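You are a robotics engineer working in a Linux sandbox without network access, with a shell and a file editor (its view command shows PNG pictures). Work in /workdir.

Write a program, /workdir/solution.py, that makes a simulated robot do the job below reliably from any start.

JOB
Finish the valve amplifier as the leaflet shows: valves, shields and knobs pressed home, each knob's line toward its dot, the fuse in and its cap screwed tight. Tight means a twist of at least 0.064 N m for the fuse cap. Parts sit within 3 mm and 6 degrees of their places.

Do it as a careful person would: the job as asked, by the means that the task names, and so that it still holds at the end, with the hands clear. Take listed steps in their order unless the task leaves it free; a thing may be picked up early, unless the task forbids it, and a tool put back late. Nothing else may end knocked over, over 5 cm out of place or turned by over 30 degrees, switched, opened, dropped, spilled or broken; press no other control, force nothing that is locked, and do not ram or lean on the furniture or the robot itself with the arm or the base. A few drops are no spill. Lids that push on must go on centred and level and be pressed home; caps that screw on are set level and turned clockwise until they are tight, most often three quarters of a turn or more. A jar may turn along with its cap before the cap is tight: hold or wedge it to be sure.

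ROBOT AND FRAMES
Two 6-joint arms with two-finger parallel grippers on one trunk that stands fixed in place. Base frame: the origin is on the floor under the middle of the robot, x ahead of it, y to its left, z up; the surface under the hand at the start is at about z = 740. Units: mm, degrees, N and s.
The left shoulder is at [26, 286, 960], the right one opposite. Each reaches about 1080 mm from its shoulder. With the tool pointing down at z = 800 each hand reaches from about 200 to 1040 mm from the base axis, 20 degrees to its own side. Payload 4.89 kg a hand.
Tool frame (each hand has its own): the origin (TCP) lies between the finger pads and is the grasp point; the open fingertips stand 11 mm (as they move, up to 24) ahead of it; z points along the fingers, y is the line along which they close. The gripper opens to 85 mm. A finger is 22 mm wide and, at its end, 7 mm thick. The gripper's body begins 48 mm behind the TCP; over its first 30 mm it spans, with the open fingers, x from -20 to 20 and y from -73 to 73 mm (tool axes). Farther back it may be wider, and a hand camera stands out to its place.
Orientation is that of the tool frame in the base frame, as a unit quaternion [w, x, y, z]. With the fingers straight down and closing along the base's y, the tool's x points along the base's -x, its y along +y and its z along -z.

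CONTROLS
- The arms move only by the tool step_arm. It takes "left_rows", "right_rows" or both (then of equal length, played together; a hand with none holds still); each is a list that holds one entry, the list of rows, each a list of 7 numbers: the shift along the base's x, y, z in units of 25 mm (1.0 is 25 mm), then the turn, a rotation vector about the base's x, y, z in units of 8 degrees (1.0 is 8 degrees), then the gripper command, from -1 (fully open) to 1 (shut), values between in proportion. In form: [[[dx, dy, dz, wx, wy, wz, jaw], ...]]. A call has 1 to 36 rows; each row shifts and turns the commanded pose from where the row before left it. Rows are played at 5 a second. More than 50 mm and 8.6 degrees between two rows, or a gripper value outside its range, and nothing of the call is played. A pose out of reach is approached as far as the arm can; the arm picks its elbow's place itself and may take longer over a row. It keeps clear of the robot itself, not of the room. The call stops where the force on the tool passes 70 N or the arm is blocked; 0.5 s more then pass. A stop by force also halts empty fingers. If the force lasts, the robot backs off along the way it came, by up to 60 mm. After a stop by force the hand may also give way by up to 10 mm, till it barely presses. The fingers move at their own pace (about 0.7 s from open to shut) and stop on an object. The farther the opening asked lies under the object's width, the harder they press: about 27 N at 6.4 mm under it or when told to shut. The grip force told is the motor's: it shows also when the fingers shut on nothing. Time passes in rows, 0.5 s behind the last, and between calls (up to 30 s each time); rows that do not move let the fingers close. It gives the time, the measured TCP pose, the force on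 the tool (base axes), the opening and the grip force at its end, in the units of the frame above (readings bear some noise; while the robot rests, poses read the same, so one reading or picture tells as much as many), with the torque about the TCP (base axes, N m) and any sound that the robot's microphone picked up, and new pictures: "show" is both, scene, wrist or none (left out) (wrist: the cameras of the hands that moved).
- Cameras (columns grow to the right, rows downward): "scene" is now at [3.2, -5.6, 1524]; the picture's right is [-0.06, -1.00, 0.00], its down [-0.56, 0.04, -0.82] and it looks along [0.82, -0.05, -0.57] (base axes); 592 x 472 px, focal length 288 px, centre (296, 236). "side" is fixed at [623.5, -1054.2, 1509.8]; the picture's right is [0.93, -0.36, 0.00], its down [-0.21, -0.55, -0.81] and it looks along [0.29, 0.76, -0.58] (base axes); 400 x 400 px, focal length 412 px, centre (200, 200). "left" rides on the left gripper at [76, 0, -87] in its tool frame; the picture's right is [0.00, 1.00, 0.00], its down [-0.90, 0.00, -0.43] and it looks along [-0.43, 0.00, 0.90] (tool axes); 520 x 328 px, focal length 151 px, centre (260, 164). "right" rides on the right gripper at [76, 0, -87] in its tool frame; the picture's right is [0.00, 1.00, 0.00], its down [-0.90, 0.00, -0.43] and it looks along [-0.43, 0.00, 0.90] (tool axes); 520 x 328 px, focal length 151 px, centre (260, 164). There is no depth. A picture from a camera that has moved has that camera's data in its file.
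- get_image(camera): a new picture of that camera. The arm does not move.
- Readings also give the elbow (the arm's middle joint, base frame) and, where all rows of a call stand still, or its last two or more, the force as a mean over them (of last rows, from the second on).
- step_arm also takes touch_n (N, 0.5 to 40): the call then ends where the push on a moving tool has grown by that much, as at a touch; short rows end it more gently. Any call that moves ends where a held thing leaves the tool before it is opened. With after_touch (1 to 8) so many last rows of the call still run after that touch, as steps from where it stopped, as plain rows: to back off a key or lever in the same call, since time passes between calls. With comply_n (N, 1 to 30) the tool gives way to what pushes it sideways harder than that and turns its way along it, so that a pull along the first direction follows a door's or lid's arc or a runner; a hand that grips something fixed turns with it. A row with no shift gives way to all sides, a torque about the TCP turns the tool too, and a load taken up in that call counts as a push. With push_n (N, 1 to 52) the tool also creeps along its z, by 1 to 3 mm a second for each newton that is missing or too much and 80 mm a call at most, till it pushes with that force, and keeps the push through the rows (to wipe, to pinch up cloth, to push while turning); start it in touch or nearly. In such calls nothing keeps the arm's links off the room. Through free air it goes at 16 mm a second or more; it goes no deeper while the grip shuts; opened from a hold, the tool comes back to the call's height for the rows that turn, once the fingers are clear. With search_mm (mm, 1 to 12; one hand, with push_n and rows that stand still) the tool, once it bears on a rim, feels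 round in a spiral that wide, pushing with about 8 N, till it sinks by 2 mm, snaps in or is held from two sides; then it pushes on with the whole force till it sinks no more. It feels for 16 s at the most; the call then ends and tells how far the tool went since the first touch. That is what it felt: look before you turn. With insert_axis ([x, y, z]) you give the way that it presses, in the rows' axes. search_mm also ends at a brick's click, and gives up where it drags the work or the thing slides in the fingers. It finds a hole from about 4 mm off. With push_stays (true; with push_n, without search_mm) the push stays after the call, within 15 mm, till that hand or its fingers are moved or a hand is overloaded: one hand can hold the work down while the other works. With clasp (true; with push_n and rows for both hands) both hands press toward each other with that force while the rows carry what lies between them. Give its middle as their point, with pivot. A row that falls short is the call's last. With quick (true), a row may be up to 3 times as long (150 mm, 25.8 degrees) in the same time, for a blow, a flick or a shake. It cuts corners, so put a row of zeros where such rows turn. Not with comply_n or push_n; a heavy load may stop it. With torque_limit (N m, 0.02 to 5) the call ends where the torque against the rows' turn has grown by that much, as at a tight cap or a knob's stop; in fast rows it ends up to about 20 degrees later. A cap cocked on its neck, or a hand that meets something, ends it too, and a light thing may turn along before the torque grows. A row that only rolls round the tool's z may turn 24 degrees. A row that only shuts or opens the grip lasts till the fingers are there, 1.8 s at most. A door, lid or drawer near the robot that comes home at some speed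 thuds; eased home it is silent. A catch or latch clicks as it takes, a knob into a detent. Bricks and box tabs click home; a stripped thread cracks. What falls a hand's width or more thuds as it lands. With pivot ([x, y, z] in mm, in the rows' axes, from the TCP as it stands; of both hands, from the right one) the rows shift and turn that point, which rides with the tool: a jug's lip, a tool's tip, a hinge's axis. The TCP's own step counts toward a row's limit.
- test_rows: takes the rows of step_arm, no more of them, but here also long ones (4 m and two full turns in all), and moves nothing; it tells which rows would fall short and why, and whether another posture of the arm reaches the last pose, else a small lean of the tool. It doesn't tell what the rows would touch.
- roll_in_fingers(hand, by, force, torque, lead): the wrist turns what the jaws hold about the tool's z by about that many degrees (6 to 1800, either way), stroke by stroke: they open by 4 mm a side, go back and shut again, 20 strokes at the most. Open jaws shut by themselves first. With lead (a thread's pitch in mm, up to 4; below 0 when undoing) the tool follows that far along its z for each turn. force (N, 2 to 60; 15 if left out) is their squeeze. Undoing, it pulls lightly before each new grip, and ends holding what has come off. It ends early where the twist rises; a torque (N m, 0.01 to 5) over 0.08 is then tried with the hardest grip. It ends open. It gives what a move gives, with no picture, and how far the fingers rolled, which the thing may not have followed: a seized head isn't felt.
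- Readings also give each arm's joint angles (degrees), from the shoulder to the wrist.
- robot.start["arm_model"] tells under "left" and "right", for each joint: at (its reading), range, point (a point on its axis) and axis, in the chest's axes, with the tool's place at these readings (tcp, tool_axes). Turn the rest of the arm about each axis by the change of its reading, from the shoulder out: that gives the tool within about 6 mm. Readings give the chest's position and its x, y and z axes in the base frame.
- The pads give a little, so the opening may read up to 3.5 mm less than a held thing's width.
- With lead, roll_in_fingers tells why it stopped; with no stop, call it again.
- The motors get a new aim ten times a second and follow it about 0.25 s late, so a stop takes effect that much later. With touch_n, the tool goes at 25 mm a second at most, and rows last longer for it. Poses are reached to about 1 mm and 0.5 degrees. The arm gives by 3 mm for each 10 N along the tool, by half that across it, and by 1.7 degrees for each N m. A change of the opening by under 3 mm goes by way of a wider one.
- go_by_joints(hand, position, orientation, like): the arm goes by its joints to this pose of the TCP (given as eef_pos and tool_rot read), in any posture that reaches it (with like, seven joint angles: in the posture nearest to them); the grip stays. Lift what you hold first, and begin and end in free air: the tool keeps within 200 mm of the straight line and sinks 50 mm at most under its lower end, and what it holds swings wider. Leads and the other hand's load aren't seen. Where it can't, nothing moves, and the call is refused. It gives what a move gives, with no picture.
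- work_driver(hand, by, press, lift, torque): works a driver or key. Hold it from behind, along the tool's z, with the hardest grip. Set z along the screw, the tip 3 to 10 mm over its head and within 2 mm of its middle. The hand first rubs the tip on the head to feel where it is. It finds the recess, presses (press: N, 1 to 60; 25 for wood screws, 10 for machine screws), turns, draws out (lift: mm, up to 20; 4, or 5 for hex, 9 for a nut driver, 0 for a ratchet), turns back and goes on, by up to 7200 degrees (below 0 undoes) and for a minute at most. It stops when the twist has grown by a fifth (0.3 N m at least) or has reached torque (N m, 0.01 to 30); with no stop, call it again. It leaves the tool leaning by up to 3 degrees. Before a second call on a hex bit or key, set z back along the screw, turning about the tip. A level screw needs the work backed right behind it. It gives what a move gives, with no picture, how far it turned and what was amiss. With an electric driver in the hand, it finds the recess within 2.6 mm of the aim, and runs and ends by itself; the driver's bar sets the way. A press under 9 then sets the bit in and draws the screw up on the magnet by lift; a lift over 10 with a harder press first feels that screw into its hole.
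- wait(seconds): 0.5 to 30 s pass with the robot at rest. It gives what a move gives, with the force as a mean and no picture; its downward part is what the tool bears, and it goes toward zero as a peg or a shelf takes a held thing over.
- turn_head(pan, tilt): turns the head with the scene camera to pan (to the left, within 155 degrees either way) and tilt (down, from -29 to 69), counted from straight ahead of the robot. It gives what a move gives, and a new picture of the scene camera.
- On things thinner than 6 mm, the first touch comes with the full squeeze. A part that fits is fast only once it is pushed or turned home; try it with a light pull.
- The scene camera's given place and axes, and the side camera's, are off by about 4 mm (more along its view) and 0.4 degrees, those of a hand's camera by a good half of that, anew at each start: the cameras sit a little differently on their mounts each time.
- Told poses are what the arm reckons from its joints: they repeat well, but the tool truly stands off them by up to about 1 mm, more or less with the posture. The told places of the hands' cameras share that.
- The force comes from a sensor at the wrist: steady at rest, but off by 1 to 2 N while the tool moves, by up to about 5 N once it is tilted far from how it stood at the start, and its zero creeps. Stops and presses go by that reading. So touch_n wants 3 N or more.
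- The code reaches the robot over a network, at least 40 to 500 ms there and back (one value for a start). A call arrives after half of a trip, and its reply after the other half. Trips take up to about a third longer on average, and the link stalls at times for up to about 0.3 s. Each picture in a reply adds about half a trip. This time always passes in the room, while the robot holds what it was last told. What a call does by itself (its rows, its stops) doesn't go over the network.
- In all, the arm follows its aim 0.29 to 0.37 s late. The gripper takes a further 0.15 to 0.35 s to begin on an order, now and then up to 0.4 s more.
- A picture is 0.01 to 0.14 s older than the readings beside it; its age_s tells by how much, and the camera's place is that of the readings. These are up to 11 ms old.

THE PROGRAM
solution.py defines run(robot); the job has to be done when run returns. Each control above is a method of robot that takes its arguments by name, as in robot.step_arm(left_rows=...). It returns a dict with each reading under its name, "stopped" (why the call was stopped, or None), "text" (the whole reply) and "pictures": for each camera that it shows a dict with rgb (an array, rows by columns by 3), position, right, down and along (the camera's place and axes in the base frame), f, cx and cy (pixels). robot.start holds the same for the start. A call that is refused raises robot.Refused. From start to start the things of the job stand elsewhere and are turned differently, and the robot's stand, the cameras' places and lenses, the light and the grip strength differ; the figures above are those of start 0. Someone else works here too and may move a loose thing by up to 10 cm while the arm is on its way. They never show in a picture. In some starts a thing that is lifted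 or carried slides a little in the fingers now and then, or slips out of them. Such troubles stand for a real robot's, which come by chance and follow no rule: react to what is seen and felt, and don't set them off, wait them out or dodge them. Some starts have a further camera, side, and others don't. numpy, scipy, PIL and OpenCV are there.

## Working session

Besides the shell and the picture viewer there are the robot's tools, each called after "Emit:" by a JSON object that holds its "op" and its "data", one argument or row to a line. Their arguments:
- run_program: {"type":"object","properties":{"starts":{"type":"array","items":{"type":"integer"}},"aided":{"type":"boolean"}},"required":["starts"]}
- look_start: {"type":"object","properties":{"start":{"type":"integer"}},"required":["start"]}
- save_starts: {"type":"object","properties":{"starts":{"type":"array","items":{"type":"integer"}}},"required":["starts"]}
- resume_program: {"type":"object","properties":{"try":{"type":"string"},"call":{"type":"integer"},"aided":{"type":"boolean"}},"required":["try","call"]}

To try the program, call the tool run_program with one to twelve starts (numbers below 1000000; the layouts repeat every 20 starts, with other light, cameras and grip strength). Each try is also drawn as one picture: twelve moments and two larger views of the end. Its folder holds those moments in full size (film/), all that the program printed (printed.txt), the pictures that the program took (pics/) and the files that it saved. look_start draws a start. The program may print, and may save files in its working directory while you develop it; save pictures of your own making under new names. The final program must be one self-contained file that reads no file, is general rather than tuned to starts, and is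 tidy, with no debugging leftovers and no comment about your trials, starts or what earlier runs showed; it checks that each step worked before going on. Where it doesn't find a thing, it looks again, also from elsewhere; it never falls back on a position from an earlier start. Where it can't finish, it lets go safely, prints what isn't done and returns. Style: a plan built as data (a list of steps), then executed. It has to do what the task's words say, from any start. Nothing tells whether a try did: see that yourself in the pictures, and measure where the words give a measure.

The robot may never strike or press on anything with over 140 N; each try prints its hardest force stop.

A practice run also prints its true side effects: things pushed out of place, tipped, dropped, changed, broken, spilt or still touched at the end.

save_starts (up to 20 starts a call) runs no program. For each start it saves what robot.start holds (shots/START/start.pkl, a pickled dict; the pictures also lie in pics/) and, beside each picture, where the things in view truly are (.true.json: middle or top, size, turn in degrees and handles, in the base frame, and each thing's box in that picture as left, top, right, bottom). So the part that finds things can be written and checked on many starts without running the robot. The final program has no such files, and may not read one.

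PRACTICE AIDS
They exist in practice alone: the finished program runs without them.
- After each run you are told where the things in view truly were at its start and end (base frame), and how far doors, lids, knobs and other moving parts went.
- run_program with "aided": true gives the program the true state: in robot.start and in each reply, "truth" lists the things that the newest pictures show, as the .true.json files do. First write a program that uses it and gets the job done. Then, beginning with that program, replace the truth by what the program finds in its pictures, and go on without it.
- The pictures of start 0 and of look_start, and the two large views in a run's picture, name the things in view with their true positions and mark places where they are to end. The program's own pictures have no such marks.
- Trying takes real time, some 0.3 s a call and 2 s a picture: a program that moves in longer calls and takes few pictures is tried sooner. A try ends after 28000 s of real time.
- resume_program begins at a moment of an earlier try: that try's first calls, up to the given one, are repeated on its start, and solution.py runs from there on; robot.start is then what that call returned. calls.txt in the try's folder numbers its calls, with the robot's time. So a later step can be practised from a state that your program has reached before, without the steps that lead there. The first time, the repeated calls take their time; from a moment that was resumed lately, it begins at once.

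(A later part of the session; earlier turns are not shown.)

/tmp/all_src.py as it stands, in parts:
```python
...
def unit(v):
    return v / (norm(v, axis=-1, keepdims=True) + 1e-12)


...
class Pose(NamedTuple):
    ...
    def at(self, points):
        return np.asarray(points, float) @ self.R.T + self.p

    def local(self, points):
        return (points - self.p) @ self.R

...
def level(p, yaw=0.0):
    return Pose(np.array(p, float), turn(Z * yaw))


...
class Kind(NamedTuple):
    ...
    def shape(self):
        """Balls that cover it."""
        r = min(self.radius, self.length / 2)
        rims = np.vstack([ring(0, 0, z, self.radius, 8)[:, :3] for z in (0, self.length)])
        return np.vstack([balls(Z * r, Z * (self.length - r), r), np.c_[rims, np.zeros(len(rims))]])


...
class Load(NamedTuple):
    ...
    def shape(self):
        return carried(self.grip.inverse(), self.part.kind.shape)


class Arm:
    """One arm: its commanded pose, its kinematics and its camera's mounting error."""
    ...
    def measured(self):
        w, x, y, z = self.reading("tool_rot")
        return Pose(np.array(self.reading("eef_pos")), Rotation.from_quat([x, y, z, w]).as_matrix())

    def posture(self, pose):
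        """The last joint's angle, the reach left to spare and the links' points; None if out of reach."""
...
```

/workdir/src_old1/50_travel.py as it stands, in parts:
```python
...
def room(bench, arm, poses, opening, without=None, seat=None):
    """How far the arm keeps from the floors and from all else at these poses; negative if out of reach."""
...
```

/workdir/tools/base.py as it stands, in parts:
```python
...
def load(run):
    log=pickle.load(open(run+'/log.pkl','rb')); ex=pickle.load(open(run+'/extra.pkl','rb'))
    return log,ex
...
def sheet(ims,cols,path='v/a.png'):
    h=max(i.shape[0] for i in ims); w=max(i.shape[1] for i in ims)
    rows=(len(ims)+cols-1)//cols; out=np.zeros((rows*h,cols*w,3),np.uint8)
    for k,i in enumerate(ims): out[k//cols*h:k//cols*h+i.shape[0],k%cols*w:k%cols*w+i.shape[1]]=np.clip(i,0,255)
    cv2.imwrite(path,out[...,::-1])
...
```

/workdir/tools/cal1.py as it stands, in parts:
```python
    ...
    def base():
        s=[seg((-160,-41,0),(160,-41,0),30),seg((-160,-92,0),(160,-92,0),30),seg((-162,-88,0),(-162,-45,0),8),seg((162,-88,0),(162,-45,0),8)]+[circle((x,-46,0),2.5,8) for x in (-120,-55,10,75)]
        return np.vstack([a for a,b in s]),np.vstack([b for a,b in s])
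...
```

View /workdir/v/s0.png

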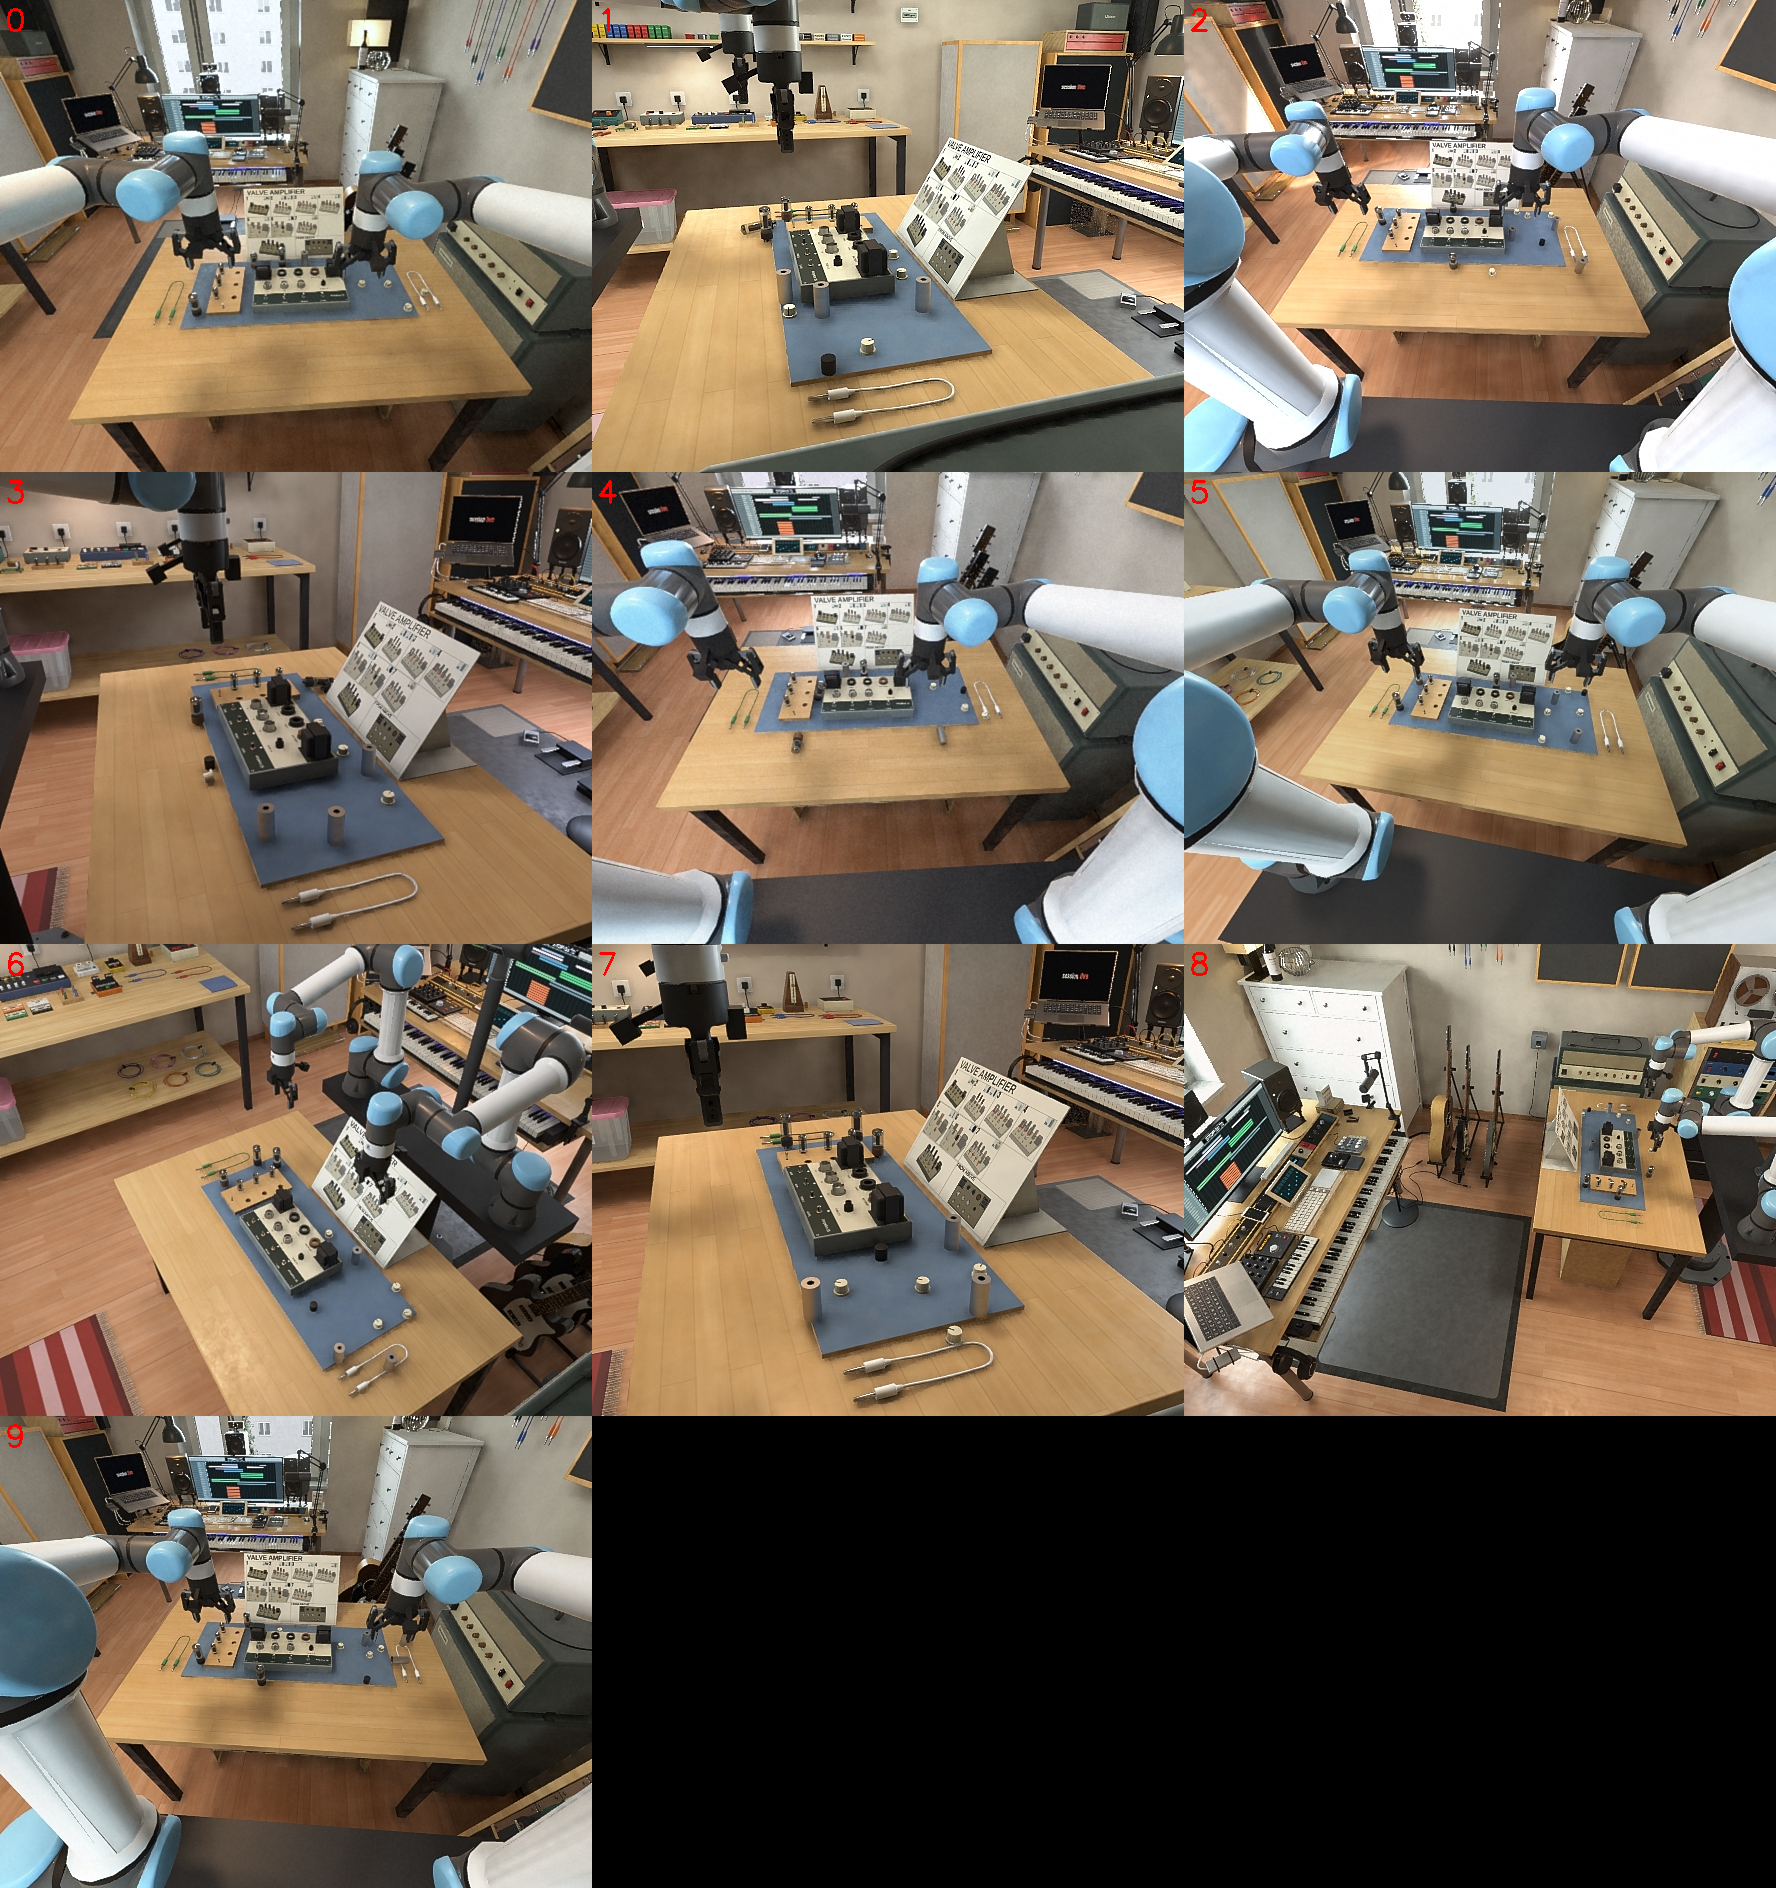

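View /workdir/v/s1.png

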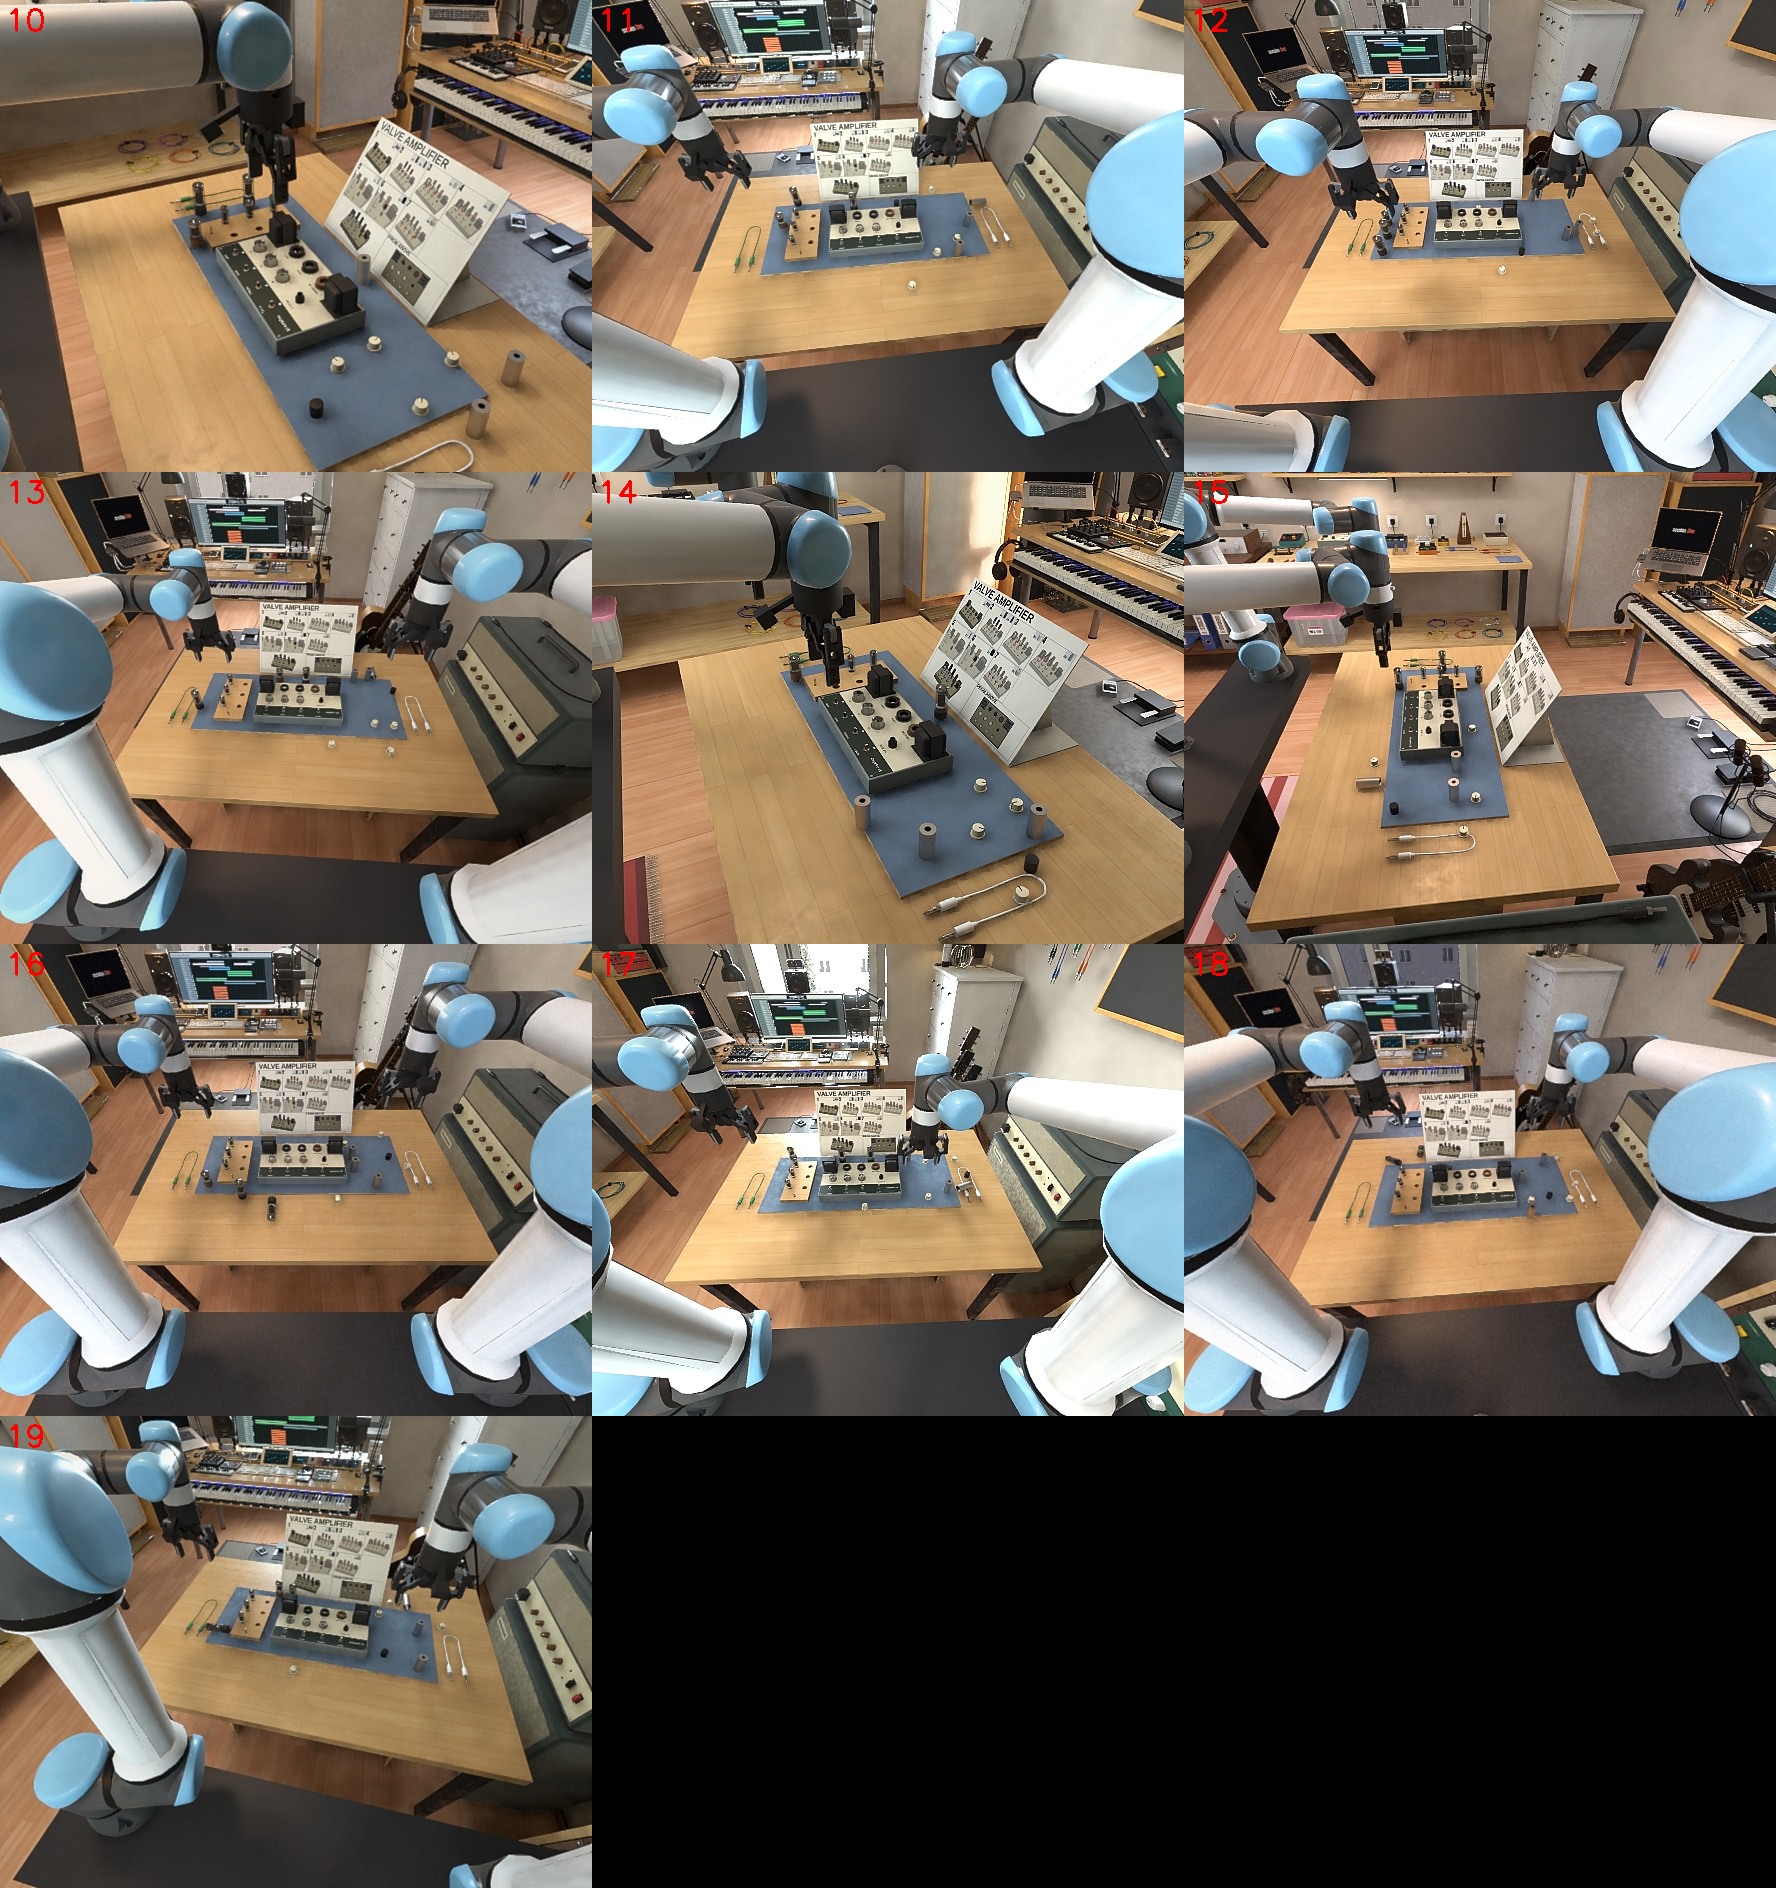

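```bash
cd /workdir; cat > tools/room.py <<'E'
exec(open('tools/base.py').read())
import json
def matpose(i):
    for f in glob.glob(f'shots/{i}/pics/*.true.json'):
        t=json.load(open(f)); t=t if isinstance(t,list) else t.get('things',t)
        for x in t:
            if x['name']=='amplifier chassis': return level((*x['centre'][:2],794),x['yaw'])@level((0,30,-45))
def cam(p):
    return Pose(np.array(p['position']),np.array([p['right'],p['down'],p['along']]).T)
def proj(p,P):
    l=cam(p).local(P); return l[...,:2]/np.maximum(l[...,2:],1)*p['f']+[p['cx'],p['cy']]
def ray(p,u,v): return cam(p).R@unit(np.array([(u-p['cx'])/p['f'],(v-p['cy'])/p['f'],1]))
def drawbox(im,p,fr,lo,hi,col,s):
    c=np.array(list(itertools.product(*zip(lo,hi))),float)
    for a,b in itertools.combinations(c,2):
        if (a!=b).sum()==1:
            P=fr.at(np.linspace(a,b,30)); ok=cam(p).local(P)[:,2]>50; q=proj(p,P[ok])*s
            if len(q)>1: cv2.polylines(im,[q.astype(np.int32)],False,col,1,cv2.LINE_AA)
if __name__=='__main__':
    lo,hi=eval(sys.argv[1]),eval(sys.argv[2]); ims=[]
    for i,c in [(8,'scene'),(13,'scene'),(16,'scene'),(15,'scene'),(9,'side'),(1,'scene')]:
        p=pickle.load(open(f'shots/{i}/start.pkl','rb'))['pictures'][c]; m=matpose(i); s=1
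        im=cv2.resize(p['rgb'],None,fx=s,fy=s); drawbox(im,p,m,lo,hi,(255,0,0),s); drawbox(im,p,m,(-650,-450,-10),(650,300,-9),(0,255,0),s); ims.append(im)
    sheet(ims,3)
E
python3 tools/room.py "(720,-400,-749)" "(1000,300,250)"
```

```text
(no output)
```

View /workdir/v/a.png

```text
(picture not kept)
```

```bash
cd /workdir; python3 - <<'E'
import sys; sys.argv=['x']
exec(open('tools/room.py').read().split("if __name__")[0])
ims=[]
for i,(x0,y0,x1,y1) in [(13,(440,120,592,320)),(8,(350,50,502,250)),(16,(420,90,572,290))]:
    p=pickle.load(open(f'shots/{i}/start.pkl','rb'))['pictures']['scene']; m=matpose(i); s=4
    im=cv2.resize(p['rgb'],None,fx=s,fy=s,interpolation=cv2.INTER_CUBIC); drawbox(im,p,m,(730,-330,-749),(1000,300,235),(255,0,0),s); drawbox(im,p,m,(-600,-430,-10),(600,370,-9),(0,255,0),s)
    ims.append(im[y0*s:y1*s,x0*s:x1*s])
sheet(ims,3)
for i,pts in [(15,[(100,468),(490,423)]),(1,[(116,468),(591,378)]),(13,[(480,143),(592,190)]),(16,[(470,122)])]:
    p=pickle.load(open(f'shots/{i}/start.pkl','rb'))['pictures']['scene']; m=matpose(i)
    for u,v in pts:
        o=m.local(np.array(p['position'])); d=ray(p,u,v)@m.R
        print(i,o.round(),[(z,(o+d*(z-o[2])/d[2])[:2].round().tolist()) for z in (200,230,260,290)])
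log,ex=load('runs/012_start49')
st=pickle.load(open('shots/9/start.pkl','rb'))
rob=types.SimpleNamespace(start=st); a=Arm(rob,'right'); m=matpose(9)
for n in (44,240):
    a.reply=ex['calls'][n][4]; p=a.measured(); print(m.local(p.p).round(),[m.local(x).round() for x in a.posture(p)[2]])
E
```

```text
15 [1077.    6.  818.] [(200, [757.0, -249.0]), (230, [772.0, -237.0]), (260, [788.0, -225.0]), (290, [804.0, -212.0])]
15 [1077.    6.  818.] [(200, [757.0, 360.0]), (230, [772.0, 342.0]), (260, [788.0, 325.0]), (290, [803.0, 308.0])]
1 [1010. -187.  448.] [(200, [743.0, -236.0]), (230, [776.0, -230.0]), (260, [808.0, -224.0]), (290, [840.0, -218.0])]
1 [1010. -187.  448.] [(200, [748.0, 144.0]), (230, [780.0, 104.0]), (260, [812.0, 64.0]), (290, [843.0, 24.0])]
13 [  26. -745.  757.] [(200, [786.0, 392.0]), (230, [745.0, 330.0]), (260, [704.0, 269.0]), (290, [663.0, 208.0])]
13 [  26. -745.  757.] [(200, [1032.0, 59.0]), (230, [978.0, 15.0]), (260, [924.0, -28.0]), (290, [869.0, -71.0])]
16 [ -20. -748.  753.] [(200, [776.0, 401.0]), (230, [732.0, 339.0]), (260, [689.0, 276.0]), (290, [646.0, 214.0])]
[700.  -1. 147.] [array([692.,  -9., 389.]), array([ 649., -100.,  384.]), array([ 770., -157.,  384.]), array([ 616., -483.,  537.])]
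[447. -31.  46.] [array([619., -24., 216.]), array([ 586., -112.,  252.]), array([ 712., -158.,  252.]), array([ 607., -441.,  503.])]
```

View /workdir/v/a.png

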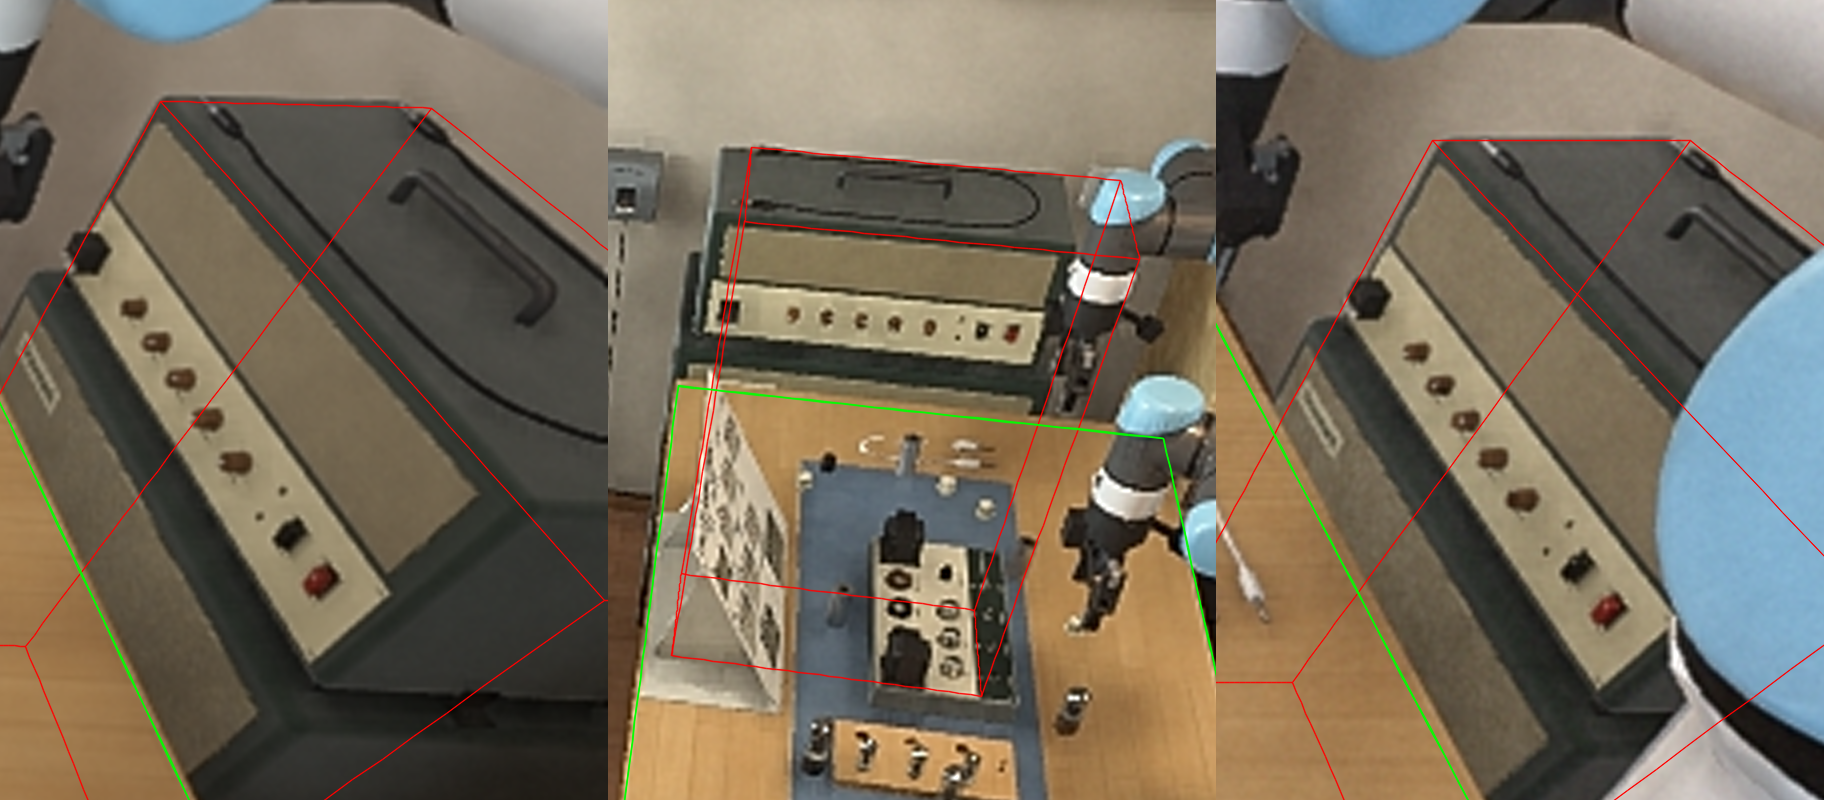

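```bash
cd /workdir; python3 - <<'E'
import sys; sys.argv=['x']
exec(open('tools/room.py').read().split("if __name__")[0])
ims=[]
for i in range(20):
  for c,p in pickle.load(open(f'shots/{i}/start.pkl','rb'))['pictures'].items():
    if c in('left','right'): continue
    m=matpose(i); q=proj(p,m.at((850,-600,200))); h,w=p['rgb'].shape[:2]
    if cam(p).local(m.at((850,-600,200)))[2]>0 and 0<q[0]<w and 0<q[1]<h:
        im=p['rgb'].copy(); drawbox(im,p,m,(700,-900,-749),(1050,-350,250),(255,0,0),1); cv2.putText(im,f'{i}{c}',(5,30),0,1,(255,0,0),2); ims.append(im)
print(len(ims)); sheet(ims[:6],3)
E
```

```text
Traceback (most recent call last):
  File "<stdin>", line 7, in <module>
AttributeError: 'NoneType' object has no attribute 'at'
```

View /workdir/v/a.png

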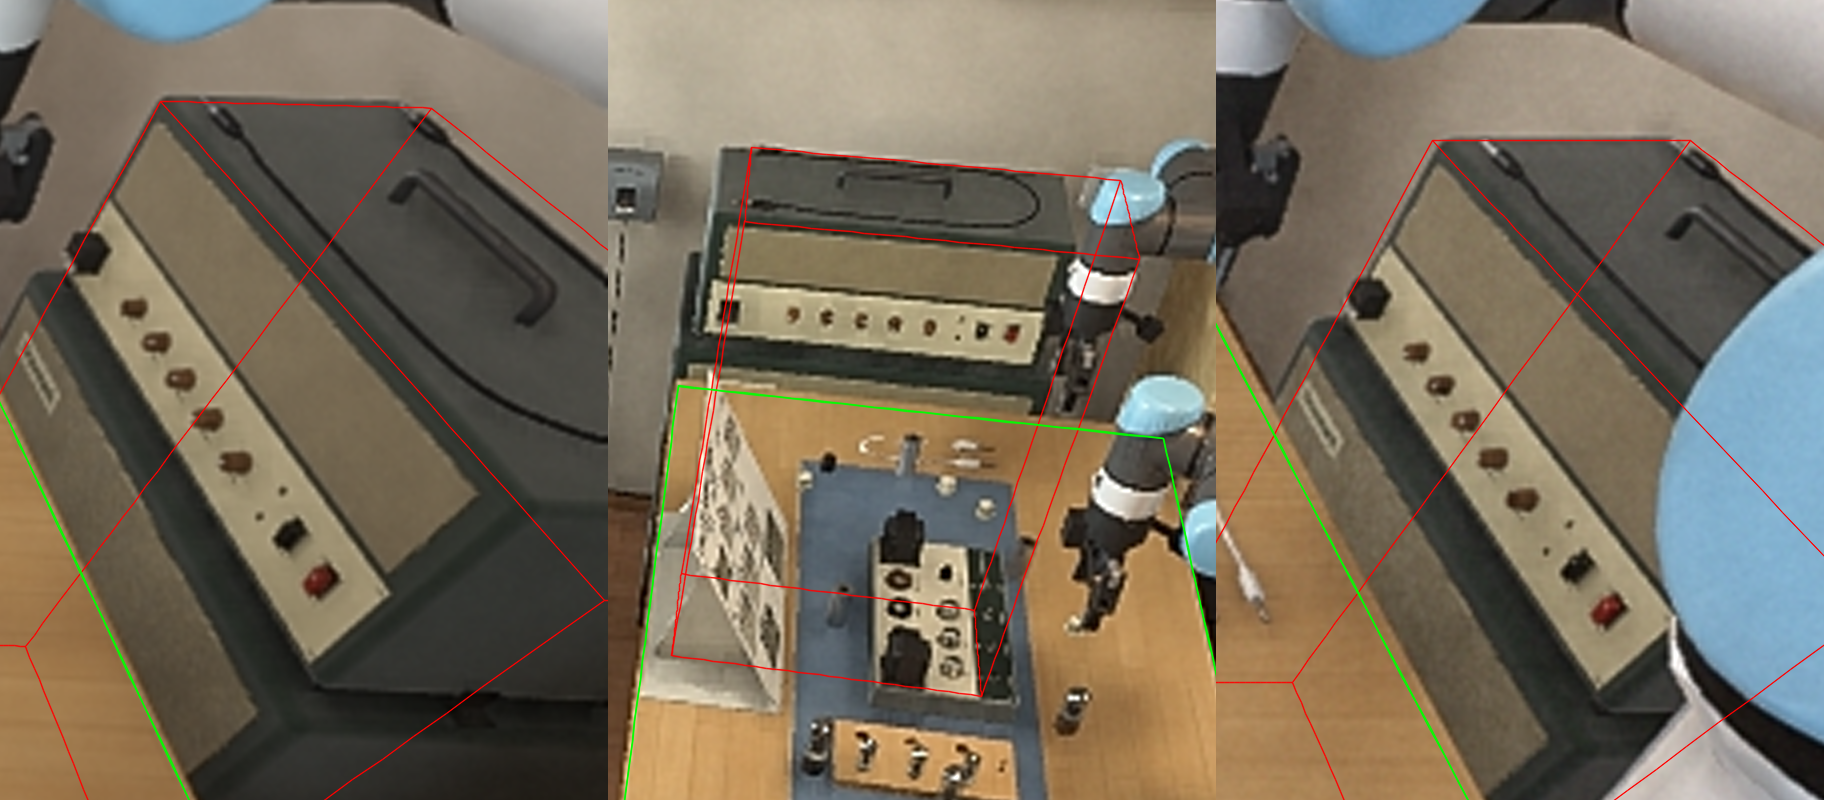

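```bash
cd /workdir; python3 - <<'E'
import sys; sys.argv=['x']
exec(open('tools/room.py').read().split("if __name__")[0])
ims=[]
for i in range(20):
  m=matpose(i)
  if m is None: print('none',i); continue
  print(i,m.p.round(),round(m.yaw),end='; ')
  for c,p in pickle.load(open(f'shots/{i}/start.pkl','rb'))['pictures'].items():
    if c in('left','right'): continue
    q=proj(p,m.at((850,-600,200))); h,w=p['rgb'].shape[:2]
    if cam(p).local(m.at((850,-600,200)))[2]>0 and 0<q[0]<w and 0<q[1]<h:
        im=p['rgb'].copy(); drawbox(im,p,m,(700,-900,-749),(1050,-350,250),(255,0,0),1); cv2.putText(im,f'{i}{c}',(5,30),0,1,(255,0,0),2); ims.append(im)
print(len(ims)); sheet(ims[:6],3)
E
```

```text
0 [790. -70. 749.] -90; 1 [690.  80. 749.] -90; 2 [790.  80. 749.] -90; 3 [740. -70. 749.] -90; 4 [790.  30. 749.] -90; 5 [690.  80. 749.] -90; none 6
none 7
8 [690. -70. 749.] -90; 9 [790.  80. 749.] -90; 10 [640. -70. 749.] -90; 11 [640. -20. 749.] -90; 12 [790. -20. 749.] -90; 13 [740.  30. 749.] -90; 14 [740.  30. 749.] -90; 15 [690.  80. 749.] -90; 16 [740. -20. 749.] -90; 17 [740.  80. 749.] -90; none 18
19 [740.  80. 749.] -90; 3
```

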